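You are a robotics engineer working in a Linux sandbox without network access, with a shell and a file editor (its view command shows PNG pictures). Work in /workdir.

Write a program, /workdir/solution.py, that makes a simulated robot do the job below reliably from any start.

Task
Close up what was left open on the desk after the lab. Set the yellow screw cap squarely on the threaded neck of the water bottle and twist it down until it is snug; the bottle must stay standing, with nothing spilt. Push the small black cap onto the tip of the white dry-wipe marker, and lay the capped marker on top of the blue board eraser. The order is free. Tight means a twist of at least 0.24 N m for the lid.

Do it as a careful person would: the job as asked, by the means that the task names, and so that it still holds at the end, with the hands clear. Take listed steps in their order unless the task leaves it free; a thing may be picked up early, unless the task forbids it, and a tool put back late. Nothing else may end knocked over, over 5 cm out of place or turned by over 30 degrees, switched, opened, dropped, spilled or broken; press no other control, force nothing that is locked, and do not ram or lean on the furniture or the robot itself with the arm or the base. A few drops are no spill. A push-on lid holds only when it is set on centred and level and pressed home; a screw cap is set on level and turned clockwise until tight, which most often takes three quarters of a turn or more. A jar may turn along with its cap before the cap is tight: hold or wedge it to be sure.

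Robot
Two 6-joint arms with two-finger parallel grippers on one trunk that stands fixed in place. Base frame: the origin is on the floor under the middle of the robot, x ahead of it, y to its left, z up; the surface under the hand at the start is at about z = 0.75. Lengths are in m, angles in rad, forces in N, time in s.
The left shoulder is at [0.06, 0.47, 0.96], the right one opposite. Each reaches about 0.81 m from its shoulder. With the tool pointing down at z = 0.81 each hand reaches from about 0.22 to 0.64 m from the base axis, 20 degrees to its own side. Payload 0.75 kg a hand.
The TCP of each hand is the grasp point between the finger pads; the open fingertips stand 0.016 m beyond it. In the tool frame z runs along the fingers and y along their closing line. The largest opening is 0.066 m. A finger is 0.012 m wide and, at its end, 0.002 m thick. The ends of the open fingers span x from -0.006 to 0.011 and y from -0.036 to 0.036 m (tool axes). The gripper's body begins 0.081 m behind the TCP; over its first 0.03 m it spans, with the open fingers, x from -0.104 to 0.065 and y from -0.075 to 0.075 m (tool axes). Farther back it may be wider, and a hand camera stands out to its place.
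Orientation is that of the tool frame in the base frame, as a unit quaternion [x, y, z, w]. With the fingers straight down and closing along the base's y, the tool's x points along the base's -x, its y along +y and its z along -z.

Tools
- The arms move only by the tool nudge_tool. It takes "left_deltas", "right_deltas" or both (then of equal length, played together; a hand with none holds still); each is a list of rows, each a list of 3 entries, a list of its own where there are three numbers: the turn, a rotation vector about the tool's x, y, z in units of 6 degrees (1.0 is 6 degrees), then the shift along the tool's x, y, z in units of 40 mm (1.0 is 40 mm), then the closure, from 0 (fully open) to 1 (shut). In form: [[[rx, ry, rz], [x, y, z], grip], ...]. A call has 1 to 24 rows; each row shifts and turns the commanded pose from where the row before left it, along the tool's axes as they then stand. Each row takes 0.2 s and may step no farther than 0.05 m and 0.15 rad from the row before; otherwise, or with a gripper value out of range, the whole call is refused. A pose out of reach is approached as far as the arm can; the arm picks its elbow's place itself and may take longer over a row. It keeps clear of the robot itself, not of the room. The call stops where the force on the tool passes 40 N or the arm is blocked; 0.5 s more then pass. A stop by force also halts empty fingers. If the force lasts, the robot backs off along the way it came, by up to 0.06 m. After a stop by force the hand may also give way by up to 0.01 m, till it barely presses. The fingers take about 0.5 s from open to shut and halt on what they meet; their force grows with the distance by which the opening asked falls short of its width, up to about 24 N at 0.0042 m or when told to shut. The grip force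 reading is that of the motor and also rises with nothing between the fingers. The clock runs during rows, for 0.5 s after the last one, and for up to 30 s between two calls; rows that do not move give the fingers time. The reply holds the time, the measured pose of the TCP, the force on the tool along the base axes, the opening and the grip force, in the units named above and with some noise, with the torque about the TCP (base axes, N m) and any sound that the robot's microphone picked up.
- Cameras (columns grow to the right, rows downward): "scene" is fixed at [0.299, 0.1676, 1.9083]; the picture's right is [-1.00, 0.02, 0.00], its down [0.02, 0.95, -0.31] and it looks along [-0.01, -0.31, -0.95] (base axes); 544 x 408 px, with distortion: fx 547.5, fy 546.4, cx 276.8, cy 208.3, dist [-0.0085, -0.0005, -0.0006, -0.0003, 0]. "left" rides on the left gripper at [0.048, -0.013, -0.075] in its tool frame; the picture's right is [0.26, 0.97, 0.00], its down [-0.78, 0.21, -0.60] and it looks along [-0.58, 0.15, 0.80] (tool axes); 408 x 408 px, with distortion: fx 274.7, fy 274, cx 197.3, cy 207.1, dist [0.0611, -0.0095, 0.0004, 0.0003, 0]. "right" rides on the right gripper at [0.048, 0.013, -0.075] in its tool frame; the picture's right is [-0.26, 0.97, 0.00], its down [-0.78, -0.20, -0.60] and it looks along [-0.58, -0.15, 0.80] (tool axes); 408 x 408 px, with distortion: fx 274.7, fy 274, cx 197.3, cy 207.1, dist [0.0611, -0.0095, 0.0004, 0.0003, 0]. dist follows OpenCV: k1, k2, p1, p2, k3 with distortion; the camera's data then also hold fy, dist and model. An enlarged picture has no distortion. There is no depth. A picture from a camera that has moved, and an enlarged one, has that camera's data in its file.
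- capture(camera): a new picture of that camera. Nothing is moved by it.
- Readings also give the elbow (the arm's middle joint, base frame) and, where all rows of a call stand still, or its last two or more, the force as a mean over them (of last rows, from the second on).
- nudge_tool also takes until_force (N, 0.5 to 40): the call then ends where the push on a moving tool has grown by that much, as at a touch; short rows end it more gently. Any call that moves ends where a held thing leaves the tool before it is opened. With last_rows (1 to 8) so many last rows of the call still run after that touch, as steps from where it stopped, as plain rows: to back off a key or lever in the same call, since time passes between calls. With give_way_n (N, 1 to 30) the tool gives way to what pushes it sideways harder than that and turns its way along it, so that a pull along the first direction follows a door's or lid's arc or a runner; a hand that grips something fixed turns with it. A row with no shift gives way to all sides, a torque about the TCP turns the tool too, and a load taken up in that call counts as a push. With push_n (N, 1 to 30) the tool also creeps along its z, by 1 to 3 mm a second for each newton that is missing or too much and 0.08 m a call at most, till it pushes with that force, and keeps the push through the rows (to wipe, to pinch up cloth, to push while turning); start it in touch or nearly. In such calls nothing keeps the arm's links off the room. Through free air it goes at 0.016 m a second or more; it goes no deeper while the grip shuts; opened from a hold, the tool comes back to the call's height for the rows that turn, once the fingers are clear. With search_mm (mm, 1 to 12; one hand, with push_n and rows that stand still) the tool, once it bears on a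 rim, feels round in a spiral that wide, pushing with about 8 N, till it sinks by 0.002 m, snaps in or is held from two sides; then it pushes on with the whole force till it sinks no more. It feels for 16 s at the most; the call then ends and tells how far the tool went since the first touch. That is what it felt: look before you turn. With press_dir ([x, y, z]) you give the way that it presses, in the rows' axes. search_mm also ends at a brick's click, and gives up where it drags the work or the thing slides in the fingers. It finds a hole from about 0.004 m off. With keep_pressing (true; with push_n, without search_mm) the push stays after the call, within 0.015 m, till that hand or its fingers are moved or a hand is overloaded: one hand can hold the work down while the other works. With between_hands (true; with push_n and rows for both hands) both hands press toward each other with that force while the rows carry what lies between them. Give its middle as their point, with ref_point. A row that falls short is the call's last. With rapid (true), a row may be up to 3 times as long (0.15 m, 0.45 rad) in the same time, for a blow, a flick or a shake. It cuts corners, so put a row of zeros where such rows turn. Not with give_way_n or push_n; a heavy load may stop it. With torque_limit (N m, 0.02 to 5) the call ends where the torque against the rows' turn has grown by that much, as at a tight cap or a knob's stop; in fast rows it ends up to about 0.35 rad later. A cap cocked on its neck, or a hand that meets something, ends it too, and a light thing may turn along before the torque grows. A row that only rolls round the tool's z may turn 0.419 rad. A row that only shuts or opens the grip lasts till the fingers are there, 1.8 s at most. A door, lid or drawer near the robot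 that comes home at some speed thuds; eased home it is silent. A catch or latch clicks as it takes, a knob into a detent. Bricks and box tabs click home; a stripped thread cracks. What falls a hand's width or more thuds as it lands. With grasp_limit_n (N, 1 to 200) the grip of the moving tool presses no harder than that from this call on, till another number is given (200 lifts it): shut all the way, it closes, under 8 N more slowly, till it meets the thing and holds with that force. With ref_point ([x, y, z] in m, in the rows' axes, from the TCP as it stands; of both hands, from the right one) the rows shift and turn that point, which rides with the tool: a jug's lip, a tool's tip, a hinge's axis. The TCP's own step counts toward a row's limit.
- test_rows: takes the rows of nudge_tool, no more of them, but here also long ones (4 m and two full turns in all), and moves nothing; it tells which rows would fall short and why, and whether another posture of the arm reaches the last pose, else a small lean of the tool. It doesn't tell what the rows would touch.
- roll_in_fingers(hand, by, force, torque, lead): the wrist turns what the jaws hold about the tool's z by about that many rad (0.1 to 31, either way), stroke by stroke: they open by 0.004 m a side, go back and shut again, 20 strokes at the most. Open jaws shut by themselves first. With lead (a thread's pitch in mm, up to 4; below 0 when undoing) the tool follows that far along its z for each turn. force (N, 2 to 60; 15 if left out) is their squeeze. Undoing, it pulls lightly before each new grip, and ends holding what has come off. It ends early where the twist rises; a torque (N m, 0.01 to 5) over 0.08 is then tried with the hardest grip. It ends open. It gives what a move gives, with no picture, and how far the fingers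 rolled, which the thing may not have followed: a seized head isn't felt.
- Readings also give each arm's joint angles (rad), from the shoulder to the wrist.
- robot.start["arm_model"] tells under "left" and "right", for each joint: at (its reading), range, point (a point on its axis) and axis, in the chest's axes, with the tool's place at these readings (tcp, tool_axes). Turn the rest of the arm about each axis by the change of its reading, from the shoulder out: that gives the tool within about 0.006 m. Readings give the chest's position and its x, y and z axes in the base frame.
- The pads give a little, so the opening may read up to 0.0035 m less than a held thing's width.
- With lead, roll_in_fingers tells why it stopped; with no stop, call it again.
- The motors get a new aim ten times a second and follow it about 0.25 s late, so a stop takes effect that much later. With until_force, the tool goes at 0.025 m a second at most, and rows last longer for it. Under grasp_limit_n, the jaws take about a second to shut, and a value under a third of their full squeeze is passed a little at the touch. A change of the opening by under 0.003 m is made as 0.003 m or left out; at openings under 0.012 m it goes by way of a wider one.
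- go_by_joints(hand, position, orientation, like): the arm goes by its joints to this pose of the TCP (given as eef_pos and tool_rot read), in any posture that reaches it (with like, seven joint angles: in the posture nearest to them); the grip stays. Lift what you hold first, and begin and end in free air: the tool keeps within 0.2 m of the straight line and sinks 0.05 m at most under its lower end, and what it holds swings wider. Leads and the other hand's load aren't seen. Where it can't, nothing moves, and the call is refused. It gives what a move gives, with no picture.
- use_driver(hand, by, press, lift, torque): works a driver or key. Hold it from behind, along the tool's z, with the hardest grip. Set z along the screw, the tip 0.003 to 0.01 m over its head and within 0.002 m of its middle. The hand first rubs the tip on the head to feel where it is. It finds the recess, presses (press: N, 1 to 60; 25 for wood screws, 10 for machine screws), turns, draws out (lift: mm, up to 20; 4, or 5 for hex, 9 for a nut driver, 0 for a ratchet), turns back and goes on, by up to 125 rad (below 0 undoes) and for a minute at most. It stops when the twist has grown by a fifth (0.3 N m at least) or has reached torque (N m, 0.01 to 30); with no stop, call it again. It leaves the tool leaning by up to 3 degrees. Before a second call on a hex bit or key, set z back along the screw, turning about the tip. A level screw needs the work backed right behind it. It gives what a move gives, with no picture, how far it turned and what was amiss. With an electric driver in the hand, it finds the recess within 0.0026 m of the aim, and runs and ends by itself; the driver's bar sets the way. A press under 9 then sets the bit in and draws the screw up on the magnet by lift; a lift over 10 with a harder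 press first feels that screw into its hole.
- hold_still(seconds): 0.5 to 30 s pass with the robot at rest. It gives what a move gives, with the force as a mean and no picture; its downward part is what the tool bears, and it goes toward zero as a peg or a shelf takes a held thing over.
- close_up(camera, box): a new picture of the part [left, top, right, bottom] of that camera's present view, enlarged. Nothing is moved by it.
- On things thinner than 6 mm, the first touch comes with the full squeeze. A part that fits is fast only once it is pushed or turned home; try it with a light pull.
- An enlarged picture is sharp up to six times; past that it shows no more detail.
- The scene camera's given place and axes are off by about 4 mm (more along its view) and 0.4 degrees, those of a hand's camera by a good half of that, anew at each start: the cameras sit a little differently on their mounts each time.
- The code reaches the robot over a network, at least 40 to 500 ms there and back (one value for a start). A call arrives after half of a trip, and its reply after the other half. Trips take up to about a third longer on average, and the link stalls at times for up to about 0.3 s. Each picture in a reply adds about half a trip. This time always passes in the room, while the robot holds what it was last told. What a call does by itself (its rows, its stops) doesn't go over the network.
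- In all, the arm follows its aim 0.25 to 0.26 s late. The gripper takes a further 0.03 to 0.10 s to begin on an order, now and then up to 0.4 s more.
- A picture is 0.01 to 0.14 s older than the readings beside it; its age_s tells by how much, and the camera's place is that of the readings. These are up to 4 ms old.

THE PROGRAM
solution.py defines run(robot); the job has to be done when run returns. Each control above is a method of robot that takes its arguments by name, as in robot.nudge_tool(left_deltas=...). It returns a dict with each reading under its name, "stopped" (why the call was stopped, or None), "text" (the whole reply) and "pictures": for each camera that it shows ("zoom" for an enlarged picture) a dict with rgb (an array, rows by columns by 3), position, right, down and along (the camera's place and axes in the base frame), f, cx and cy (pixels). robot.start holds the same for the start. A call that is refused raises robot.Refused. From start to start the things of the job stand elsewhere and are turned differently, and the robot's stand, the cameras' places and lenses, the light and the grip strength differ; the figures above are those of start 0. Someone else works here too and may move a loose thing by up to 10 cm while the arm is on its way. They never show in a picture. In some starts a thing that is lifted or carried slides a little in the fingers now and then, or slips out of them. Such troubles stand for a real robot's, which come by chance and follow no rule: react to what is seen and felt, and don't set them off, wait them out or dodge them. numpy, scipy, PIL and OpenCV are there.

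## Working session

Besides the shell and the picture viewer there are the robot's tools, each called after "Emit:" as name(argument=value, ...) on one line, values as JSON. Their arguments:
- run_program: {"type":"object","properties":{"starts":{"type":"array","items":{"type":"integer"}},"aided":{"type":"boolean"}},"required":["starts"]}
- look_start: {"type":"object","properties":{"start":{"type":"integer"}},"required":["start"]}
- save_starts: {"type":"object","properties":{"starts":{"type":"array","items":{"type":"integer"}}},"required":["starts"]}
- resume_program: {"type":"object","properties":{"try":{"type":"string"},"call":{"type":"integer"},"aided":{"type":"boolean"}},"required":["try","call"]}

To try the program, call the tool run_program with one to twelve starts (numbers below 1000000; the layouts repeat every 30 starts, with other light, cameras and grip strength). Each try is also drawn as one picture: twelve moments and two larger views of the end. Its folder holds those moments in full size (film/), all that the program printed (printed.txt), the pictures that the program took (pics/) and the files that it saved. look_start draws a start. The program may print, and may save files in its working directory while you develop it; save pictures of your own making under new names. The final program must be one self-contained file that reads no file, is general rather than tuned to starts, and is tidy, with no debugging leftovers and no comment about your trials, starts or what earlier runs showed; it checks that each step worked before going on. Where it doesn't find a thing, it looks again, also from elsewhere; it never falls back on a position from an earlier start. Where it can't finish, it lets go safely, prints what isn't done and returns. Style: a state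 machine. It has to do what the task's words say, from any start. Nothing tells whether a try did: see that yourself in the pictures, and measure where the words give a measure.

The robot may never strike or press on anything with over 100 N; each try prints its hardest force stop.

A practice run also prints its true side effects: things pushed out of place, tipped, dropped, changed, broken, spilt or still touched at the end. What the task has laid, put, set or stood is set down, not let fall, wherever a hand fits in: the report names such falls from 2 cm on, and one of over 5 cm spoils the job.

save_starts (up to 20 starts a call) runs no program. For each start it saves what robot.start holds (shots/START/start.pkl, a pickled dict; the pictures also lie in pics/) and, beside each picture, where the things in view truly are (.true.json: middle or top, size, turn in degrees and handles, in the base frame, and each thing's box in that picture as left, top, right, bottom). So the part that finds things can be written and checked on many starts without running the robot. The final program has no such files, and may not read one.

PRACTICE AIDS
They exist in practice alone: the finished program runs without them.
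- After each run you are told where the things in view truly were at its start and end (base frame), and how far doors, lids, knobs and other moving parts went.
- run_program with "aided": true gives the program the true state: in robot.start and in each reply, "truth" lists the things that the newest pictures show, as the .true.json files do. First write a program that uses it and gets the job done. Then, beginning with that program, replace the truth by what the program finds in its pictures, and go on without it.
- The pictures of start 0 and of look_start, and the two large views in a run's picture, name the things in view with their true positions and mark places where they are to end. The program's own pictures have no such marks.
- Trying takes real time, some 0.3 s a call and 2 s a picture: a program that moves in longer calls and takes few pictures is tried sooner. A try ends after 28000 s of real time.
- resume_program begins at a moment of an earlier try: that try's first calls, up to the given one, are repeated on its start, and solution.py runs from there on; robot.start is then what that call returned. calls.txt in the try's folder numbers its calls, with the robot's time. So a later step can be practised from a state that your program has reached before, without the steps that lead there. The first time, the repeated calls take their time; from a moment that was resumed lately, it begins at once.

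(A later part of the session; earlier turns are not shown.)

```bash
cd /workdir && cat src/g_states.py
```

```text
# ------------------------------------------------------------- state machine

LID_HOLD, CAP_HOLD, NECK_HOLD = top_hold(3 * MM), top_hold(12 * MM), top_hold(0.187)
TURNING_HOLD = top_hold(LID_SEAT + 3 * MM)
PRESS_HOLD, PRESS_OPENING = top_hold(CAPPED_MARKER.length), 8 * MM
STEADY_HOLD = hold(98 * DEG, 0.152, 2 * MM)
LEVEL_ANGLES = (90, 75, 105, 65, 115, 57, 123, -90, -75, -105, -65, -115, -57, -123)
SideHolds = namedtuple("SideHolds", "level raising lowering")
MARKER_HOLDS = SideHolds(side_holds(MARKER, LEVEL_ANGLES, (0.062, 0.04)),
                         side_holds(MARKER, (-135, -130, -125), (0.046,)),
                         side_holds(MARKER, (125, 130, 135), (0.058,)))
SIDE_HOLDS = {MARKER: MARKER_HOLDS, CAPPED_MARKER: MARKER_HOLDS} | {
    shape: SideHolds(side_holds(shape, LEVEL_ANGLES, (shape.length / 2,)),
                     side_holds(shape, (-135, -130, -140), (height,)),
                     side_holds(shape, (-45, -50, -40), (shape.length - height,)))
    for shape, height in ((CAP, 0.02), (LID, 0.0095))}
ERASER_HOLDS = [top_hold(tips) @ Pose([x, 0, 0]) for tips in (0.009, 0.016) for x in (0, 0.015, -0.015, 0.03, -0.03)]
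CLIP_OVERHANG, MOST_ERASER_SHIFT = 0.015, 0.035
BETWEEN_HANDS = np.array([0.38, -0.14])
WRIST_UNWOUND, WRIST_WOUND = -2.7, 2.8
SNUG, TIGHT = 0.3, 0.48
MOST_SETBACKS, MOST_DEAD_ENDS, MOST_STEPS, PATIENCE = 16, 2, 200, 1500


def first_possible(options):
    for state, planner in options:
        plan = planner()
        if plan:
            return state, plan
    return None


class Job(Hands):
    """Each state does one step and gives the next state; `decide` picks it from what is known."""

    def __init__(self, robot):
        super().__init__(robot)
        self.plan = self.home = self.eraser_home = None
        self.capped = self.tight = self.inspected = False
        self.turned, self.setbacks, self.dead_ends = 0.0, 0, 0

    def step(self, state):
        """Runs a state. Whatever goes wrong in it leads to letting go safely and looking anew."""
        try:
            return state()
        except Exception as trouble:
            print(f"{state.__name__}: {trouble}")
            self.setbacks, self.watchful = self.setbacks + 1, False
            if state == self.finish:
                return None
            return self.recover if self.setbacks <= MOST_SETBACKS and self.dead_ends <= MOST_DEAD_ENDS else self.finish

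    # What is done, and what can be done next

    def marker_is_laid(self):
        if not self.capped or self.marker.pose is None or self.eraser.pose is None or self.marker.upright:
            return False
        x, y, z = np.abs(self.eraser.pose.local(self.marker.middle))
        return x < 0.035 and y < 0.015 and z > ERASER.length

    def bottle_is_home(self):
        bottle = self.bottle.pose
        return self.home is None or bottle is not None and np.linalg.norm(bottle.p - self.home.p) < 0.04

    def left_to_do(self):
        parts = {"the marker's cap is not pressed home": self.capped,
                 "the marker does not lie on the eraser": self.marker_is_laid(),
                 "the bottle's cap is not tight": self.tight,
                 "the bottle is not back in its place": self.bottle_is_home()}
        return [text for text, done in parts.items() if not done]

    def within_reach(self, spots):
        return [spot for spot in spots if 0.3 < np.linalg.norm(flat(spot - self.right.shoulder)) < LONGEST_REACH]

    def top_grasps(self, loose):
        """The ways to take an upright cap from above; the marker's not by its clip."""
        if loose is self.lid:
            return self.room.grasps(self.right, loose, [LID_HOLD])
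        clip = loose.pose.R[:, 1]
        return self.room.grasps(self.right, loose, [CAP_HOLD], allowed=lambda tool: abs(tool.R[:, 1] @ clip) < 0.55)

    def closing_over(self, base, held, heights, roll=0.0):
        """The best closing line for holding a cap over its base, the wrist rolled about so far; or None."""
        arm, options = self.right, []
        for tool in tools_for(base.pose.moved(UP * heights[0]), held):
            with self.room.supposing(base, None):
                spare = min(self.room.clearance(arm, raised(tool, h - heights[0]), 0.048) for h in heights)
            if spare >= 0:
                options.append((min(spare, 0.015) - 0.01 * abs(joints_for(arm.shoulder, tool)[5] - roll), tool))
        return max(options, key=lambda option: option[0])[1].R[:, 1] if options else None

    def closing_over_marker(self):
        return self.closing_over(self.marker, CAP_HOLD, (CAP_SEAT, NIB_TOP + 0.03))

    def closing_over_bottle(self):
        return self.closing_over(self.bottle, LID_HOLD, (LID_SEAT, NECK_TOP + 0.03), WRIST_UNWOUND)

    def is_free(self, loose):
        """Whether the hand can take a cap from above, unless it is on already."""
        return loose.pose is None or bool(self.top_grasps(loose))

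    def lid_can_be_freed(self):
        return self.lid.toppled or self.room.without(self.bottle, lambda: self.is_free(self.lid))

    def can_be_capped(self):
        return self.closing_over_marker() is not None and self.is_free(self.cap)

    def plan_standing(self, thing, then):
        grasps = self.room.grasps(self.right, thing, SIDE_HOLDS[thing.shape].raising) if thing.lies else []
        spots = self.within_reach(self.room.spots(thing, 0.05, 0.12, thing.middle)) if grasps else []
        return self.room.transfer(self.right, thing, grasps, [standing(spot) for spot in spots[:60:2]], then=then)

    def laying_grasps(self, thing):
        holds = SIDE_HOLDS[thing.shape]
        return self.room.grasps(self.right, thing, holds.level if thing.lies else holds.lowering)

    def plan_laying(self, thing, then):
        spots = self.within_reach(self.room.spots(thing, 0.07, 0.12, thing.middle))
        goals = [lying(thing.shape, spot, a) for spot in spots[:42:3] for a in np.arange(0, 2 * np.pi, np.pi / 8)]
        return self.room.transfer(self.right, thing, self.laying_grasps(thing), goals, then=then)

    def standing_step(self, thing, then):
        """Stands a thing on its foot, or first lays it where and how that can be done."""
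        def stand():
            return self.plan_standing(thing, then)

        return first_possible([(self.stand_up, stand), (self.lay_down, lambda: self.plan_laying(thing, stand))])

    def places_on_eraser(self):
        """Poses along the eraser's top: in its middle, or aside and rolled so that the hand leans that way.

        The cap's clip stands out over the end, for a marker that lies on its clip may roll off later.
        """
        eraser = self.eraser.pose
        poses = [lying(CAPPED_MARKER, eraser.p + CLIP_OVERHANG * along, azimuth(along), DESK_Z + ERASER.length)
                 for along in (eraser.R[:, 0], -eraser.R[:, 0])]
        return [pose @ Pose([side * aside * MM, 0, 0], rot_z(-side * roll * DEG))
                for aside, roll in ((0, 0), (4, 0), (7, 0), (7, 8), (7, 15), (7, 22), (9, 26))
                for pose in poses for side in ((1, -1) if aside else (1,))]

    def eraser_is_free(self):
        for goal in self.places_on_eraser():
            if any(self.room.ease(self.right, self.marker, held, tool, self.eraser) is not None
                   for held in MARKER_HOLDS.level for tool in tools_for(goal, held)):
                with self.room.supposing(self.marker, goal):
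                    if self.lid_can_be_freed():
                        return True
        return False

    def plan_onto_eraser(self):
        return self.room.transfer(self.right, self.marker, self.laying_grasps(self.marker), self.places_on_eraser(),
                                  self.eraser, self.lid_can_be_freed)

    def plan_bottle(self, spots, then=None):
        bottle = self.bottle
        return self.room.transfer(self.right, bottle, self.room.grasps(self.right, bottle, [NECK_HOLD]),
                                  [standing(spot) for spot in spots], then=then)

    def steadying_grasp(self):
        """A hold of the left hand on the bottle that lets the right hand fetch and turn the screw cap."""
        room, found = self.room, None
        room.other_arm = None
        for grasp in room.grasps(self.left, self.bottle, [STEADY_HOLD])[:3]:
            if min(room.clearance(self.left, backed(grasp.tool, d), FULL_OPENING) for d in (0.07, 0.1)) > 0:
                room.mind(self.left, grasp.tool)
                if self.is_free(self.lid) and self.closing_over_bottle() is not None:
                    found = grasp
                    break
        room.mind(self.left, self.left.pose)
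        return found

    def marker_step(self):
        """The next state of the marker's job with its plan, or None where there is no room for it."""
        if self.cap.toppled:
            return self.righting_step(self.cap)
        if not self.room.without(self.marker, self.eraser_is_free if self.capped else lambda: self.is_free(self.cap)):
            return None
        if self.capped:
            return first_possible([(self.lay_on_eraser, self.plan_onto_eraser),
                                   (self.lay_down, lambda: self.plan_laying(self.marker, self.plan_onto_eraser))])
        if self.marker.upright and self.can_be_capped():
            return self.press_cap if self.cap.pose is None else self.set_cap_on, None
        return self.standing_step(self.marker, self.can_be_capped)

    def bottle_step(self):
        """The next state of the bottle's job with its plan, or None."""
        spots = self.room.spots(self.bottle, 0.05, 0.06, BETWEEN_HANDS)
        return first_possible([(self.steady_bottle, self.steadying_grasp),
                               (self.shift_bottle, lambda: self.plan_bottle(spots[:120], self.steadying_grasp))])

    def homing_step(self):
        """Sets the bottle back in its place, or first at a spot from which that can be done."""
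        def go_home(reaches=(0, 0.015, 0.03)):
            return self.plan_bottle([self.home.p + d * heading(a) for d in reaches for a in np.arange(6 if d else 1)])

        def stop_over():
            spots = self.room.spots(self.bottle, 0.05, 0.06, self.home.p)
            return self.plan_bottle(spots[:200:8], lambda: go_home([0]))

        return first_possible([(self.shift_bottle, go_home), (self.shift_bottle, stop_over)])

    def righting_step(self, loose):
        return self.standing_step(loose, lambda: self.is_free(loose))

    def aside_step(self, thing, then):
        """Sets the bottle or the marker aside, if that makes `then` possible."""
        if thing.pose is None or not self.room.without(thing, then):
            return None
        self.room.patience = PATIENCE
        if thing is self.marker:
            return first_possible([(self.lay_down, lambda: self.plan_laying(thing, then))])
        spots = self.room.spots(thing, 0.05, 0.06, thing.middle)
        return first_possible([(self.shift_bottle, lambda: self.plan_bottle(spots[:200:4], then))])

    def freeing_step(self, loose):
        """Sets aside the bottle, the marker, or both in turn, where they keep the hand from a loose cap."""
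        def is_at_hand():
            return self.righting_step(loose) if loose.toppled else self.is_free(loose)

        def is_at_hand_without_marker():
            return self.room.without(self.marker, is_at_hand)

        if is_at_hand():
            return None
        if is_at_hand_without_marker():
            return self.aside_step(self.marker, is_at_hand) or self.aside_step(self.bottle, is_at_hand)
        return self.aside_step(self.bottle, is_at_hand) or self.aside_step(self.bottle, is_at_hand_without_marker)

    def next_step(self):
        """The first state, with its plan, that one of the planners finds; or None."""
        for planner in self.planners():
            self.room.patience = PATIENCE
            step = planner()
            if step:
                return step
        self.room.patience = PATIENCE
        return None

    def eraser_step(self):
        """Shifts the eraser a little, if that makes a next step possible."""
        room, eraser = self.room, self.eraser
        grasps = room.grasps(self.right, eraser, ERASER_HOLDS)
        goals = room.nearby_places(eraser, self.eraser_home or eraser.pose, MOST_ERASER_SHIFT)
        plan = room.transfer(self.right, eraser, grasps, goals[:10], then=self.next_step)
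        return plan and (self.shift_eraser, plan)

    def last_resort(self):
        """Shifts the eraser while nothing lies on it, or first the bottle where that stands too close."""
        if self.missing() or self.room.support_of(self.marker):
            return None
        return self.eraser_step() or self.aside_step(self.bottle, self.eraser_step)

    def planners(self):
        """The ways to go on, in the order in which they are tried."""
        missing = set(self.missing())
        for_marker = not self.marker_is_laid() and not {self.marker, self.cap, self.eraser} & missing
        for_bottle = not self.tight and not {self.bottle, self.lid} & missing
        can_screw = for_bottle and not self.lid.toppled
        goes_home = self.tight and not for_marker or self.dead_ends == MOST_DEAD_ENDS
        ways = [(for_bottle and self.lid.toppled, lambda: self.righting_step(self.lid)),
                (for_marker, self.marker_step),
                (can_screw and self.capped, self.bottle_step),
                (for_marker, lambda: self.aside_step(self.bottle, self.marker_step)),
                (can_screw and not self.capped, self.bottle_step),
                (for_marker, lambda: self.freeing_step(self.cap)),
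                (for_bottle, lambda: self.freeing_step(self.lid)),
                (goes_home and self.bottle not in missing and not self.bottle_is_home(), self.homing_step)]
        return [planner for applies, planner in ways if applies]

    # States

    def start(self):
        self.left.move(LEFT_ASIDE, 0.04)
        self.travel(self.right, RIGHT_ASIDE)
        self.map_desk()
        return self.survey

    def survey(self):
        self.watchful = False
        self.look_around()
        self.capped &= self.marker.shape is CAPPED_MARKER
        self.tight &= self.bottle.shape is CLOSED_BOTTLE
        for loose in (self.lid, self.cap):
            if loose.pose is not None:
                self.examine(loose)
        self.inspected = self.watchful = True
        return self.decide

    def decide(self):
        if not self.left_to_do():
            return self.finish if self.inspected else self.survey
        self.room.mind(self.left, self.left.pose)
        step = self.next_step() or self.last_resort()
        if step:
            self.inspected, self.dead_ends, (state, self.plan) = False, 0, step
            return state
        self.dead_ends, missing = self.dead_ends + 1, self.missing()
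        raise Setback(f"the {missing[0].name} was not found" if missing else "there is no room to go on")

    def carry_out(self):
        thing, grasp, goal, tool, support = self.plan
        self.take(thing, grasp)
        self.put(goal, tool.R[:, 1], support)

    def lay_down(self):
        self.carry_out()
        self.examine(self.plan.thing)
        return self.decide

    def stand_up(self):
        self.carry_out()
        self.examine(self.plan.thing)
        return self.decide

    def shift_eraser(self):
        self.eraser_home = self.eraser_home or self.eraser.pose
        self.carry_out()
        self.examine(self.eraser)
        return self.decide

    def set_cap_on(self):
        arm, marker = self.right, self.marker
        closing, arm.heard = self.closing_over_marker(), ""
        self.take(self.cap, self.top_grasps(self.cap)[0])
        if self.grip_width > 2 * CAP.radius + 0.3 * MM:
            raise Setback("the fingers hold the marker cap by its clip")
        self.mate(marker, closing, NIB_TOP, NOSE_TOP, 5.5 * MM)
        arm.dip(self.height_over(marker) - CAP_SEAT + MM)
        arm.bear(tool_for(marker.pose, self.held, closing), 0)
        marker.shape = CAPPED_MARKER
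        self.let_go()
        return self.press_cap

    def press_cap(self):
        """Presses on the cap's top with the fingertips, harder and harder until it snaps home."""
        arm, marker = self.right, self.marker
        if np.linalg.norm(flat(arm.pose.p - marker.pose.p)) > 0.015:
            self.travel(arm, backed(tool_for(marker.pose, PRESS_HOLD, self.closing_over_marker())))
        self.sight(marker)
        arm.grip(PRESS_OPENING)
        tool = tool_for(marker.pose, PRESS_HOLD, arm.pose.R[:, 1])
        arm.hover(tool, 4 * MM, 0.7 * MM)
        arm.dip(arm.pose.p[2] - tool.p[2] + MM)
        for push in range(3, 34, 3):
            arm.bear(tool, push)
            self.capped = "snap" in arm.heard
            if self.capped or arm.pose.p[2] < tool.p[2] - 6 * MM:
                break
        for share in (0.5, 0):
            arm.bear(tool, share * push)
        arm.move(raised(tool, 0.03), 0.008)
        arm.grip(FULL_OPENING)
        self.sight(marker)
        if not self.capped:
            raise Setback("the marker cap did not snap home")
        return self.decide

    def lay_on_eraser(self):
        self.carry_out()
        self.sight(self.marker, search=0.014)
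        return self.decide

    def shift_bottle(self):
        bottle, grasp, goal, tool, _ = self.plan
        self.home = self.home or bottle.pose
        self.take(bottle, grasp)
        self.carry_low(raised(tool_for(goal, self.held, tool.R[:, 1]), lift_for(BOTTLE)))
        self.put(goal, tool.R[:, 1])
        self.sight(bottle)
        return self.decide

    def steady_bottle(self):
        arm, grasp = self.left, self.plan
        self.examine(self.bottle)
        self.home = self.home or self.bottle.pose
        for distance, height in ((0.1, 0.08), (0.1, 0), (BACK_OFF, 0)):
            tool = tool_for(self.bottle.pose, grasp.held, grasp.tool.R[:, 1])
            self.travel(arm, raised(backed(tool, distance), height))
            arm.look()
        if not arm.sightings:
            raise Setback("the left hand's camera did not find the desk")
        self.sight(self.bottle)
        self.close_on(arm, self.bottle, grasp)
        self.sight(self.bottle)
        self.room.mind(arm, arm.pose)
        return self.set_lid_on if self.bottle.shape is BOTTLE else self.grip_lid

    def set_lid_on(self):
        closing, grasps = self.closing_over_bottle(), self.top_grasps(self.lid)
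        if closing is None or not grasps:
            raise Setback("there is no room to set the screw cap on")
        self.take(self.lid, grasps[0])
        self.mate(self.bottle, closing, NECK_TOP, NECK_TOP, 2 * MM)
        self.bottle.shape, self.turned, self.carried = CLOSED_BOTTLE, 0.0, None
        return self.screw_lid

    def grip_lid(self):
        """Takes the screw cap on the bottle anew, with the wrist turned back."""
        arm, bottle, closing = self.right, self.bottle, self.closing_over_bottle()
        if closing is None:
            raise Setback("there is no room to turn the screw cap")
        grasp = Grasp(TURNING_HOLD, tool_for(bottle.pose, TURNING_HOLD, closing), 0)
        arm.grip(opening_for(LID, LID_HOLD))
        self.travel(arm, backed(grasp.tool))
        self.sight(bottle)
        self.close_on(arm, bottle, grasp)
        self.held, self.grip_width = centred(arm.pose.inverse() @ bottle.pose.moved(UP * LID_SEAT)), arm.opening
        return self.screw_lid

    def turn_lid(self, angle, push=0):
        """Turns the screw cap clockwise about the bottle's axis."""
        arm = self.right
        closing = rot_z(-angle - arm.command[5] + arm.q[5]) @ arm.pose.R[:, 1]
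        arm.bear(tool_for(self.bottle.pose.moved(UP * LID_SEAT), self.held, closing), push)
        self.turned += angle
        if not self.still_holds():
            raise Setback("the fingers have lost the screw cap")

    def screw_lid(self):
        """Turns in wide steps while the cap runs down and in small ones as the twist rises."""
        arm, last, twist, snug_since = self.right, 0.0, 0.0, None
        while twist < TIGHT and (snug_since is None or self.turned < snug_since + 60 * DEG):
            if arm.q[5] > WRIST_WOUND:
                self.release_lid()
                return self.grip_lid
            if self.turned > 720 * DEG:
                return self.lift_lid_off
            self.turn_lid(2.5 * DEG if twist > 0.15 or last > 0.2 else 10 * DEG, 3 if self.turned < 50 * DEG else 0)
            last, twist = arm.twist, (last + arm.twist) / 2
            snug_since = (snug_since or self.turned) if twist > SNUG else None
        if self.turned < 120 * DEG and self.height_over(self.bottle) > LID_SEAT + 2.5 * MM:
            return self.lift_lid_off
        self.tight = True
        arm.relax()
        self.release_bottle()
        self.release_lid()
        self.sight(self.bottle)
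        self.park_left()
        return self.decide

    def lift_lid_off(self):
        """Turns a screw cap back that jams or does not take the thread, and lifts it for a new try."""
        arm = self.right
        while self.turned > 0 and arm.q[5] > WRIST_UNWOUND:
            self.turn_lid(-10 * DEG)
        self.bottle.shape, self.carried = BOTTLE, self.lid
        arm.move(raised(arm.pose, 0.025), 0.005)
        raise Setback("the screw cap did not run down its thread")

    def release_lid(self):
        self.right.relax()
        self.right.grip(opening_for(LID, LID_HOLD))
        self.right.move(backed(self.right.pose), 0.01)

    def release_bottle(self):
        arm = self.left
        if arm.closure > 0:
            arm.relax()
            arm.grip(FULL_OPENING)
            arm.move(raised(arm.pose, 8 * MM), 0.004)
            arm.move(backed(arm.pose, 0.06), 0.01)

    def park_left(self):
        if np.linalg.norm(self.left.pose.p - LEFT_ASIDE.p) > 0.05:
            self.travel(self.left, LEFT_ASIDE)

    def clear_hands(self):
        """Sets down what the right hand still holds, and lets go with both hands."""
        arm = self.right
        if self.carried is self.bottle:
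            self.bottle.pose = standing((arm.pose @ self.held).p)
        if self.carried and arm.opening > self.grip_width / 2:
            self.grip_width = arm.opening
            if self.carried is self.bottle:
                self.set_down_here()
            else:
                self.put_back()
        elif arm.closure == 1:
            self.carried, arm.weight = None, 0.0
            arm.relax()
            arm.grip(min(arm.opening + 0.016, FULL_OPENING))
            with suppress(Setback):
                arm.move(backed(arm.pose, 0.03), 0.01)
        else:
            self.draw_clear(-arm.pose.axis)
        self.release_bottle()
        self.park_left()

    def recover(self):
        self.clear_hands()
        return self.survey if self.desk.wood.any() else self.start

    def finish(self):
        self.watchful = False
        for text in self.left_to_do():
            print("Not done:", text)
        self.clear_hands()
        self.travel(self.right, LOOKOUTS[0][0])
        return None


def run(robot):
    job = Job(robot)
    state = job.start
    for _ in range(MOST_STEPS):
        state = job.step(state)
        if state is None:
            return
    job.step(job.finish)
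```

```bash
cd /workdir && cat src/c_arm.py; sed -n 330,420p runs/048_start22/out.txt | cut -c1-200 | grep -v "fit_in_hand\|in hand True\|truth bottle"
```

```text
# ---------------------------------------------------------------------- arms

FULL_OPENING = 0.066
LIGHT_GRIP, FULL_GRIP = 11, 200
POSE_WEIGHT = np.diag([1, 1, 1, 0.07, 0.07, 0.07])
FINGERTIP = 0.016
CAMERA_SEAT = {
    "left": Pose([0.048, -0.013, -0.075], [[0.2566, -0.7762, -0.5759], [0.9665, 0.2061, 0.1529],
                                           [0.0, -0.5958, 0.8031]]),
    "right": Pose([0.048, 0.013, -0.075], [[-0.2566, -0.7762, -0.5759], [0.9665, -0.2061, -0.1529],
                                           [0.0, -0.5958, 0.8031]]),
}
FINGER = np.array([(-72, -20, 22, 5, 26), (-46, -28, 33, 5, 26), (-10, -9, 17, 2, 13), (16, -1.3, 8.8, 0, 2)]) * MM
HAND_BOXES = np.array([(-22, 20, -75, 75, -96, -72), (20, 64, -25, 25, -90, -66), (-35, 20, -25, 25, -130, -95),
                       (-104, -40, -25, 25, -135, -98), (-24, 24, -30, 30, -200, -130)]) * MM


def finger_shape(side, opening):
    """Points on one finger in the tool frame, from its sections (z, x from, x to, y from, y to)."""
    points = []
    for z in np.r_[-72, -59, -46, -34, -22, -10, -1, 8, 16] * MM:
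        x0, x1, y0, y1 = (np.interp(z, FINGER[:, 0], FINGER[:, k]) for k in range(1, 5))
        points += [[x, side * (opening / 2 + y), z] for x in np.linspace(x0, x1, 4) for y in (y0, y1)]
    return np.array(points)


@lru_cache(maxsize=None)
def hand_shape(opening_mm):
    """Points on the hand; the room that each needs beside things, and above what it works on."""
    points = [finger_shape(side, opening_mm * MM) for side in (-1, 1)]
    for limits in HAND_BOXES.reshape(-1, 3, 2):
        steps = [np.linspace(low, high, int((high - low) / 0.016) + 2) for low, high in limits]
        grid = np.stack(np.meshgrid(*steps), -1).reshape(-1, 3)
        points.append(grid[np.any(np.isclose(grid, limits[:, 0]) | np.isclose(grid, limits[:, 1]), 1)])
    points = np.vstack(points)
    height = FINGERTIP - points[:, 2]
    return points, np.interp(height, [0, 0.08], [3 * MM, 8 * MM]), np.interp(height, [0, 0.08], [MM, 8 * MM])


class ArmModel:
    """Learns from located pictures where the tool truly is for given joint readings.

    The unknowns are the frame's shift and turn, the joints' zero errors, their sag under the
    arm's weight, and a small error of the tool frame.
    """

    SPREAD = np.r_[[0.008] * 3, [0.008] * 3, [0.015] * 3, [0.04] * 3, 0.002, 0.002, 0.02, 0.02,
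                   [0.001] * 3, [0.005] * 3]
    NOISE = np.diag(np.r_[[0.35 * MM] * 3, [0.1 * DEG] * 3] ** 2)

    def __init__(self, shoulder):
        self.shoulder = shoulder
        self.x, self.covariance = np.zeros(len(self.SPREAD)), np.diag(self.SPREAD ** 2)
        self.last_q, self.last_rest = np.zeros(6), np.zeros(6)

    def smooth(self, q, x):
        tool, points, axes = chain(self.shoulder, q)
        masses = np.array([(points[1] + points[2]) / 2, (points[2] + points[3]) / 2,
                           points[3] + 0.08 * tool.axis])
        true_q = q + x[6:12]
        for joint, first, give in zip((1, 2, 3, 4), (0, 1, 2, 2), x[12:16]):
            lever = (masses[first:] - points[joint]).sum(0)
            true_q[joint] += give * 8.0 * (lever[0] * axes[joint, 1] - lever[1] * axes[joint, 0])
        pose = chain(self.shoulder, true_q)[0] @ Pose(x[16:19], turn(x[19:22]))
        middle, frame_turn = np.array([0.4, -0.2, DESK_Z]), turn(x[3:6])
        return Pose(middle + x[:3] + frame_turn @ (pose.p - middle), frame_turn @ pose.R)

    def tool(self, q):
        rest = self.last_rest * np.exp(-np.sum((q - self.last_q) ** 2) / 0.6 ** 2)
        return self.smooth(q, self.x).moved(rest[:3], rest[3:])

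    def joints(self, tool):
        """The joint readings at which the tool truly stands at this pose, or None."""
        q = joints_for(self.shoulder, tool)
        if q is None:
            return None
        for _ in range(6):
            gap = self.tool(q).gap_to(tool)
            if np.abs(gap).max() < 1e-4:
                break
            q = q + damped_step(jacobian(self.shoulder, q), gap, 0.004)
        return q

    def learn(self, q, tool, covariance):
        """Takes in a measured tool pose, unless it contradicts all that is known."""
        expected = self.smooth(q, self.x)
        slopes = np.array([expected.gap_to(self.smooth(q, self.x + 1e-4 * e)) / 1e-4
                           for e in np.eye(len(self.x))]).T
        spread = slopes @ self.covariance @ slopes.T + self.NOISE + covariance
        surprise = expected.gap_to(tool)
        if surprise @ np.linalg.solve(spread + 60 * self.NOISE, surprise) > 40:
            return False
        gain = self.covariance @ slopes.T @ np.linalg.inv(spread)
        self.x = self.x + gain @ surprise
        self.covariance = self.covariance - gain @ slopes @ self.covariance
        rest = self.smooth(q, self.x).gap_to(tool)
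        self.last_q, self.last_rest = q, 4 * self.NOISE @ np.linalg.solve(4 * self.NOISE + covariance, rest)
        return True


def damped_step(slopes, gap, damping):
    weight = np.r_[1, 1, 1, 0.2, 0.2, 0.2]
    a = slopes * weight[:, None]
    return np.linalg.solve(a.T @ a + damping ** 2 * np.eye(6), a.T @ (gap * weight))


class Arm:
    """One arm, moved in true coordinates, with its joints' friction made up for."""

    LEAD = np.array([[-2, -33, -6, -1, -6, -4], [2, 3, 2, 4, 2, 3]]) * 1e-3
    STIFFNESS = np.array([100.0, 280.0, 240.0, 15.0, 37.0, 10.0])

    def __init__(self, robot, side, desk):
        self.robot, self.side, self.desk = robot, side, desk
        start, model = robot.start, robot.start["arm_model"][side]
        self.shoulder = np.array(start["chest position"]).round(2) + model["point"][1]
        self.signs = np.ones(6) if model["axis"][0][2] > 0 else np.array([-1, 1, 1, -1, 1, -1.0])
        self.model = ArmModel(self.shoulder)
        self.camera, self.first_view = CAMERA_SEAT[side], View(start["pictures"][side])
        self.lead = self.LEAD.copy()
        self.closure, self.seated = 0.0, False
        self.sightings, self.doubted = [], []
        self.weight, self.heard = 0.0, ""
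        self.read(start)
        self.command = self.q.copy()
        self.sent = chain(self.shoulder, self.q)[0]
        self.load = np.zeros(6)

    def read(self, reply):
        self.heard += str(reply.get("heard", ""))
        degrees = np.round(np.array(reply[self.side + "_joint angles"])[[0, 1, 3, 4, 5, 6]] / DEG, 1)
        rough = degrees * DEG * self.signs
        self.measured = Pose(reply[self.side + "_eef_pos"],
                             Rotation.from_quat(reply[self.side + "_tool_rot"]).as_matrix())
        trust = np.r_[[6.0] * 3, [0.55] * 3]
        slopes = jacobian(self.shoulder, rough) * trust[:, None]
        gap = chain(self.shoulder, rough)[0].gap_to(self.measured) * trust
        self.q = rough + np.linalg.solve(slopes.T @ slopes + np.eye(6), slopes.T @ gap)
        self.opening = reply[self.side + "_width"]
        self.twist = -np.dot(reply[self.side + "_wrist_torque"], self.measured.axis)

    @property
    def pose(self):
        return self.model.tool(self.q)

    def rows_to(self, commands):
        rows = []
        for q in commands:
            goal = chain(self.shoulder, q)[0]
            gap = self.sent.gap_to(goal)
            count = int(max(np.linalg.norm(gap[:3]) / 0.048, np.linalg.norm(gap[3:]) / 0.145)) + 1
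            for left in range(count, 0, -1):
                following = self.sent.toward(goal, 1 / left)
                step = self.sent.inverse() @ following
                rows.append([(turn_of(step.R) / (6 * DEG)).tolist(), (step.p / 0.04).tolist(), self.closure])
                self.sent = following
            self.command = q
        return rows

    def still(self, count):
        return [[[0, 0, 0], [0, 0, 0], self.closure]] * count

    def play(self, rows, **options):
        for first in range(0, len(rows), 24):
            reply = self.robot.nudge_tool(**{self.side + "_deltas": rows[first:first + 24]}, **options)
            self.read(reply)
            if reply["stopped"] or "out of reach" in reply["text"]:
                self.start_afresh(reply)
                raise Setback(f"the {self.side} arm was stopped: {reply['stopped'] or 'out of reach'}")

    def start_afresh(self, reply):
        """Makes the place where the arm stands its commanded one, as the robot does by itself after a stop."""
        if not reply["stopped"]:
            place, turned_by, angles = (reply[self.side + key] for key in ("_eef_pos", "_tool_rot", "_joint angles"))
            with suppress(self.robot.Refused):
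                self.read(self.robot.go_by_joints(hand=self.side, position=place, orientation=turned_by, like=angles))
        self.command, self.sent, self.load = self.q.copy(), self.measured, np.zeros(6)

    def strain(self, q, push):
        """How far the joints give when the tool bears down with so many newtons."""
        return -jacobian(self.shoulder, q)[2] * (push - self.weight) / self.STIFFNESS

    def follow(self, path):
        """Moves through joint angles in free air, and learns the shoulder's friction on the way."""
        offset = np.clip(self.command - self.q - self.load, *self.lead)
        previous, commands = self.q, []
        for q in path:
            moves = np.abs(q - previous) > 1.5e-3
            offset = np.where(moves, np.where(q > previous, self.lead[1], self.lead[0]), offset)
            previous, self.load = np.where(moves, q, previous), self.strain(q, 0)
            commands.append(q + offset + self.load)
        last_step = path[-1][1] - (path[-2] if len(path) > 1 else self.q)[1]
        self.play(self.rows_to(commands) + self.still(1))
        if abs(last_step) > 4e-3 and not self.weight:
            way = int(last_step > 0)
            seen = np.clip(self.command[1] - self.q[1] - self.LEAD[way, 1], -0.015, 0.015) + self.LEAD[way, 1]
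            self.lead[way, 1] += 0.4 * (seen - self.lead[way, 1])

    def joints(self, tool):
        q = self.model.joints(tool)
        if q is None or np.any(q < JOINT_LOW + 0.02) or np.any(q > JOINT_HIGH - 0.02):
            raise Setback(f"the {self.side} arm cannot reach a pose")
        return q

    def move(self, goal, step=0.02):
        """Moves straight to a tool pose."""
        start = self.pose
        count = int(np.linalg.norm(start.gap_to(goal) * [1, 1, 1, 0.25, 0.25, 0.25]) / step) + 1
        self.follow([self.joints(start.toward(goal, (index + 1) / count)) for index in range(count)])

    def dip(self, depth):
        """Lowers the tool by the shoulder alone, which disturbs its place least."""
        command = self.command.copy()
        command[1] = self.q[1] - depth / jacobian(self.shoulder, self.q)[2, 1] + self.lead[1, 1] + self.load[1]
        self.play(self.rows_to([(self.command + command) / 2, command]) + self.still(1))

    def bear(self, goal, push):
        """Bears down with about so many newtons, at any height, and steers toward the rest of the goal."""
        q = self.joints(goal.moved(UP * (self.pose.p[2] - goal.p[2])))
        load = self.strain(q, push)
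        command = self.command + 0.6 * (q - self.q) + load - self.load
        command[1], command[5], self.load = self.q[1] + self.lead[1, 1] + load[1], q[5], load
        self.play(self.rows_to([(self.command + command) / 2, command]) + self.still(2))

    def relax(self):
        """Takes the strain out of the joints, so that the hand stays where it is when it lets go."""
        self.load = self.strain(self.q, 0)
        self.play(self.rows_to([self.q + self.lead.mean(0) + self.load]) + self.still(1))

    def settle(self, goal, within, weight=POSE_WEIGHT, tries=12):
        """Trims the pose until its weighted gap to the goal is within so much."""
        for attempt in range(tries):
            gap = weight @ self.pose.gap_to(goal)
            if np.linalg.norm(gap) < within * (1 + attempt / tries):
                return True
            slopes = weight @ jacobian(self.shoulder, self.q)
            offset = self.command[1] - self.q[1] - self.load[1]
            for reluctance in (0.02, 0.25):
                damping = np.diag([0.02, reluctance, 0.02, 0.01, 0.01, 0.01]) ** 2
                step = np.linalg.solve(slopes.T @ slopes + damping, slopes.T @ gap)
                slack = self.lead[int(step[1] > 0), 1] - offset
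                if abs(slack) < 0.015:
                    break
            else:
                step[1] = step[1] + slack / 0.7 if abs(step[1]) > 1.5e-3 else 0
            self.play(self.rows_to([self.command + 0.7 * step]) + self.still(1))
        return False

    def hover(self, goal, height, within, point=(0, 0, 0), tries=12):
        """Comes to rest about so far above the goal, where a dip takes this point of the tool to its place."""
        arc = jacobian(self.shoulder, self.joints(goal))[:, 1]
        arc = arc / arc[2]
        weight = POSE_WEIGHT @ lever(goal.R @ point) @ (np.eye(6) - np.outer(arc, np.eye(6)[2]))
        above = goal.moved(height * arc[:3], height * arc[3:])
        for attempt in range(tries):
            gap = self.pose.gap_to(above)
            if np.linalg.norm(weight @ gap) > 6 * MM or not -4 * MM < gap[2] < height - 1.5 * MM:
                self.move(above, 0.005)
                continue
            if np.linalg.norm(weight @ gap) < within * (1 + attempt / tries):
                return True
            slopes = np.vstack([weight, 0.07 * np.eye(6)[2]]) @ jacobian(self.shoulder, self.q) * [1, 0, 1, 1, 1, 1]
            wanted = np.r_[weight @ gap, 0.07 * gap[2]]
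            step = np.linalg.solve(slopes.T @ slopes + 0.01 ** 2 * np.eye(6), slopes.T @ wanted)
            command = self.command + 0.7 * step
            command[1] = self.q[1] + self.lead[:, 1].mean() + self.load[1]
            self.play(self.rows_to([command]) + self.still(1))
        self.relax()
        return False

    def grip(self, opening, limit=FULL_GRIP):
        closure = float(np.clip(1 - opening / FULL_OPENING, 0, 1))
        if closure != self.closure:
            self.closure = closure
            self.play(self.still(3), grasp_limit_n=limit)

    def picture(self, around=None, width=None):
        """A picture of this hand's camera, placed by the model; enlarged around a point if given."""
        whole = self.preview(self.pose)
        size = np.array(whole.size)
        window = np.r_[0, 0, size]
        if around is not None:
            half = np.clip(width / 2 / whole.pixel_size(around), size[0] / 12, size[0] / 2)
            middle = np.clip(whole.project(around), half, size - half)
            window = np.r_[middle - half, middle + half]
        view = View(self.robot.close_up(camera=self.side, box=[int(v) for v in window])["pictures"]["zoom"])
        view.pose = whole.pose
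        return view

    def preview(self, tool):
        """The camera's field of view at a tool pose, with the fingers in it."""
        view = copy.copy(self.first_view)
        view.pose = tool @ self.camera
        self.hide_fingers(view)
        return view

    def hide_fingers(self, view):
        tool = view.pose @ self.camera.inverse()
        for side in (-1, 1):
            view.hide(tool.place(finger_shape(side, self.opening)), int(1 + view.K[0, 0] / 200))

    def look(self, around=None, width=None):
        """Takes a picture. A whole picture also finds the hand's true pose on the desk map."""
        view = self.picture(around, width)
        if around is None and not self.seated and self.opening > FULL_OPENING - MM:
            self.seat_camera(view)
        self.hide_fingers(view)
        if around is None:
            covariance = self.desk.locate(view)
            if covariance is None or not self.take_in(self.q, view.pose, covariance):
                view.pose = self.pose @ self.camera
            if len(self.doubted) > max(1, min(len(self.sightings), 3)):
                self.relearn(self.doubted)
        return view

    def take_in(self, q, camera, covariance):
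        """Lets the model learn from a located picture; tells whether it fits what the model knew."""
        tool = camera @ self.camera.inverse()
        carry = lever(tool.p - camera.p)
        fits = self.model.learn(q, tool, carry @ covariance @ carry.T)
        if fits:
            self.sightings.append((q, camera, covariance))
        self.doubted = [] if fits else self.doubted + [(q, camera, covariance)]
        return fits

    def relearn(self, sightings):
        self.model, self.sightings, self.doubted = ArmModel(self.shoulder), [], []
        for sighting in sightings:
            self.take_in(*sighting)

    def seat_camera(self, view):
        """Finds how the camera truly sits on the hand, from the open fingertips in its picture."""
        view.pose = self.camera
        far = np.sign(-self.camera.p[1])
        parts = []
        for side, (inner, outer) in ((far, (-4.6, 13.9)), (-far, (-2.5, 14.9))):
            corners = [(-1.2, 16), (8.8, 16), (outer, 0), (inner, 0)]
            body = np.array([[x * MM, side * self.opening / 2, z * MM] for x, z in corners])
            parts.append(Outline(body, black_edge, 0.12, lambda points, eye: points[:, 2] > 2 * MM))
        fit = fit_outline([view], parts, lambda x: Pose(x[:3], turn(x[3:])),
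                          np.r_[[4 * MM] * 3, [0.1 * DEG] * 3], 7 * MM)
        if fit.holds(0.9, 0.85):
            self.camera, self.seated = fit.pose.inverse() @ self.camera, True
            self.relearn(self.sightings)
        view.pose = self.pose @ self.camera

    def bulk(self, q, tool, opening):
        """Points on the hand and forearm, with the room that each needs beside things and above the desk."""
        points, beside, above = hand_shape(round(opening / MM))
        elbow = self.shoulder + rot_z(q[0]) @ rot_y(q[1]) @ UPPER_ARM
        forearm = np.linspace(tool.p - HAND * tool.axis, elbow, 10)
        return np.vstack([tool.place(points), forearm]), np.r_[beside, [0.05] * 10], np.r_[above, [0.05] * 10]


      fit 642 fit_resting [-1.35  2.57  0.  ] [ 0.  0. -0.] 1.00 0.90
== shift_bottle call 645 t 740.5 real 1430
      look 649 right True [ 0.31  0.1  -0.05] [ 0.01  0.1  -0.03]
      fit 650 fit_resting [ 0.29 -0.08  0.  ] [0. 0. 0.] 1.00 0.91
      settle True in 4 655 err [-0.48  0.05 -0.42] [-0.33  0.18 -0.07] F [-4.5, -3.5, 0.5] T [-0.03, -0.08, 0.02] w 0.0473
      grip 656 0.0271 22.9
```

```bash
cd /workdir && cat dev/t_seat.py; cat dev/t_dips.py; sed -n 378,545p runs/048_start22/calls.txt | cut -c1-220
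```

```text
import sys,glob,re,pickle,numpy as np
kind=sys.argv[1]; rim={'set_cap_on':111,'set_lid_on':213}[kind]
for d in sorted(sum([glob.glob(f'/workdir/runs/{r}*') for r in sys.argv[2:]],[])):
    try: T=open(d+'/out.txt').read(); L=pickle.load(open(d+'/log.pkl','rb'))
    except: continue
    first=int(re.search(r'== \w+ call (\d+)',T)[1])
    for m in re.finditer(r'== (%s) call (\d+)(.*?)\n== (\w+) call (\d+)'%kind,T,re.S):
        hs=list(re.finditer(r'hover (\w+) in (\d+) (\d+) err \[(.*?)\]',m[3]))
        if not hs: continue
        h=hs[-1]; n=int(h[3])-first; e=[float(x) for x in h[4].split()]
        z0=L[n][2]['right_eef_pos'][2]
        s=[]
        for k in range(n,min(n+(5 if rim==111 else 4),len(L))):
            r=L[k][2]
            if 'right_eef_pos' in r: s.append('%.1f/%d'%(rim-1+e[2]+(r['right_eef_pos'][2]-z0)*1e3,r['right_force'][2]))
        t=re.findall(r'truth marker cap (\[.*?\]) yaw \S+ tilt (\d+) (\[.*?\])',m[3])
        ih=re.findall(r'middle \[(.*?)\] tilt.*\n *truth (?:marker cap|screw cap) \[(.*?)\]',m[3])
        err=(np.array(ih[-1][0].split(),float)-np.array(ih[-1][1].split(','),float)*1e3).round(1) if ih else ''
        print(d[-11:],len(hs),' '.join(s),t[-1][2] if t else '',err,m[4])
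import sys,glob,re,pickle,numpy as np
for d in sorted(sum([glob.glob(f'/workdir/runs/{r}*') for r in sys.argv[1:]],[])):
    try: T=open(d+'/out.txt').read(); L=pickle.load(open(d+'/log.pkl','rb'))
    except: continue
    for m in re.finditer(r'== (set_cap_on|set_lid_on) call (\d+)(.*?)\n== (\w+) call (\d+)',T,re.S):
        hs=list(re.finditer(r'hover (\w+) in (\d+) (\d+) err \[(.*?)\]',m[3]))
        if len(hs)<=(2 if 'cap' in m[1] else 1): continue
        print(d[-11:],m[1])
        for i,h in enumerate(hs):
            n=int(h[3]); e=[float(x) for x in h[4].split()]; z0=L[n][2]['right_eef_pos']
            end=int(hs[i+1][3])-int(hs[i+1][2]) if i+1<len(hs) else min(n+5,int(m[5]))
            print('   ',h[1],h[2],np.round(e,1),' '.join('%.1f(%.1f,%.1f)/%d'%(e[2]-1+(r['right_eef_pos'][2]-z0[2])*1e3,(r['right_eef_pos'][0]-z0[0])*1e3,(r['right_eef_pos'][1]-z0[1])*1e3,r['right_force'][2]) for c,k,r in L[n:end+1] if c=='nudge_tool'))
378 388.9 s close_up
379 389.6 s close_up
380 391.3 s nudge_tool
381 391.4 s close_up
382 391.7 s close_up
383 392.3 s close_up
384 393.9 s nudge_tool
385 394.9 s nudge_tool
386 396.1 s nudge_tool
387 397.2 s nudge_tool
388 398.2 s nudge_tool
389 399.2 s nudge_tool
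390 400.3 s nudge_tool
391 401.3 s nudge_tool
392 402.4 s nudge_tool
393 403.4 s nudge_tool
394 404.4 s nudge_tool
395 405.5 s nudge_tool
396 406.5 s nudge_tool
397 407.8 s nudge_tool
398 409.0 s nudge_tool
399 410.2 s nudge_tool
400 411.5 s nudge_tool
401 412.7 s nudge_tool
402 413.9 s nudge_tool
403 415.2 s nudge_tool
404 416.4 s nudge_tool
405 417.7 s nudge_tool
406 418.9 s nudge_tool
407 420.2 s nudge_tool
408 421.4 s nudge_tool
409 422.4 s nudge_tool
410 423.5 s nudge_tool
411 424.7 s nudge_tool
412 425.9 s nudge_tool
413 427.1 s nudge_tool
414 428.4 s nudge_tool
415 429.6 s nudge_tool
416 430.9 s nudge_tool
417 432.1 s nudge_tool
418 433.3 s nudge_tool
419 434.6 s nudge_tool
420 435.8 s nudge_tool
421 437.0 s nudge_tool
422 438.3 s nudge_tool
423 439.5 s nudge_tool
424 440.5 s nudge_tool
425 441.6 s nudge_tool
426 442.6 s nudge_tool
427 443.8 s nudge_tool
428 445.1 s nudge_tool
429 446.3 s nudge_tool
430 447.6 s nudge_tool
431 448.8 s nudge_tool
432 450.1 s nudge_tool
433 451.3 s nudge_tool
434 452.5 s nudge_tool
435 453.8 s nudge_tool
436 454.8 s nudge_tool
437 456.0 s nudge_tool
438 457.3 s nudge_tool
439 458.5 s nudge_tool
440 459.7 s nudge_tool
441 460.8 s nudge_tool
442 462.0 s nudge_tool
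443 463.2 s nudge_tool
444 464.4 s nudge_tool
445 465.7 s nudge_tool
446 467.0 s nudge_tool
447 468.2 s nudge_tool
448 469.5 s nudge_tool
449 470.7 s nudge_tool
450 471.9 s nudge_tool
451 473.1 s nudge_tool
452 474.1 s nudge_tool
453 475.2 s nudge_tool
454 476.2 s nudge_tool
455 477.2 s nudge_tool
456 478.3 s nudge_tool
457 479.3 s nudge_tool
458 480.6 s nudge_tool
459 481.8 s nudge_tool
460 483.2 s nudge_tool
461 483.4 s close_up
462 483.6 s close_up
463 484.4 s close_up
464 486.1 s nudge_tool
465 487.3 s nudge_tool
466 488.6 s nudge_tool
467 489.8 s nudge_tool
468 491.1 s nudge_tool
469 492.3 s nudge_tool
470 493.5 s nudge_tool
471 494.6 s nudge_tool
472 495.6 s nudge_tool
473 496.6 s nudge_tool
474 497.7 s nudge_tool
475 498.7 s nudge_tool
476 499.7 s nudge_tool
477 501.0 s nudge_tool
478 502.2 s nudge_tool
479 503.5 s nudge_tool
480 504.7 s nudge_tool
481 505.9 s nudge_tool
482 507.4 s nudge_tool
483 508.8 s nudge_tool
484 509.9 s nudge_tool
485 510.9 s nudge_tool
486 512.1 s nudge_tool
487 513.4 s nudge_tool
488 514.6 s nudge_tool
489 515.8 s nudge_tool
490 517.3 s nudge_tool
491 518.3 s nudge_tool
492 519.6 s nudge_tool
493 520.8 s nudge_tool
494 522.0 s nudge_tool
495 523.2 s nudge_tool
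496 524.5 s nudge_tool
497 525.7 s nudge_tool
498 527.0 s nudge_tool
499 528.2 s nudge_tool
500 529.5 s nudge_tool
501 530.9 s nudge_tool
502 532.1 s nudge_tool
503 533.4 s nudge_tool
504 534.4 s nudge_tool
505 535.5 s nudge_tool
506 536.7 s nudge_tool
507 537.7 s nudge_tool
508 539.1 s nudge_tool
509 540.3 s nudge_tool
510 541.5 s nudge_tool
511 543.0 s nudge_tool
512 544.4 s nudge_tool
513 545.9 s nudge_tool
514 547.3 s nudge_tool
515 548.7 s nudge_tool
516 550.2 s nudge_tool
517 551.6 s nudge_tool
518 553.0 s nudge_tool
519 554.5 s nudge_tool
520 555.9 s nudge_tool
521 557.4 s nudge_tool
522 558.8 s nudge_tool
523 560.3 s nudge_tool
524 561.7 s nudge_tool
525 563.1 s nudge_tool
526 564.6 s nudge_tool
527 566.0 s nudge_tool
528 567.4 s nudge_tool
529 568.9 s nudge_tool
530 570.3 s nudge_tool
531 572.2 s nudge_tool
532 573.7 s nudge_tool
533 575.3 s nudge_tool
534 576.7 s nudge_tool
535 578.2 s nudge_tool
536 579.7 s nudge_tool
537 581.1 s nudge_tool
538 582.5 s nudge_tool
539 584.0 s nudge_tool
540 585.4 s nudge_tool
541 586.8 s nudge_tool
542 588.3 s nudge_tool
543 589.7 s nudge_tool
544 590.7 s nudge_tool
545 592.2 s nudge_tool
```

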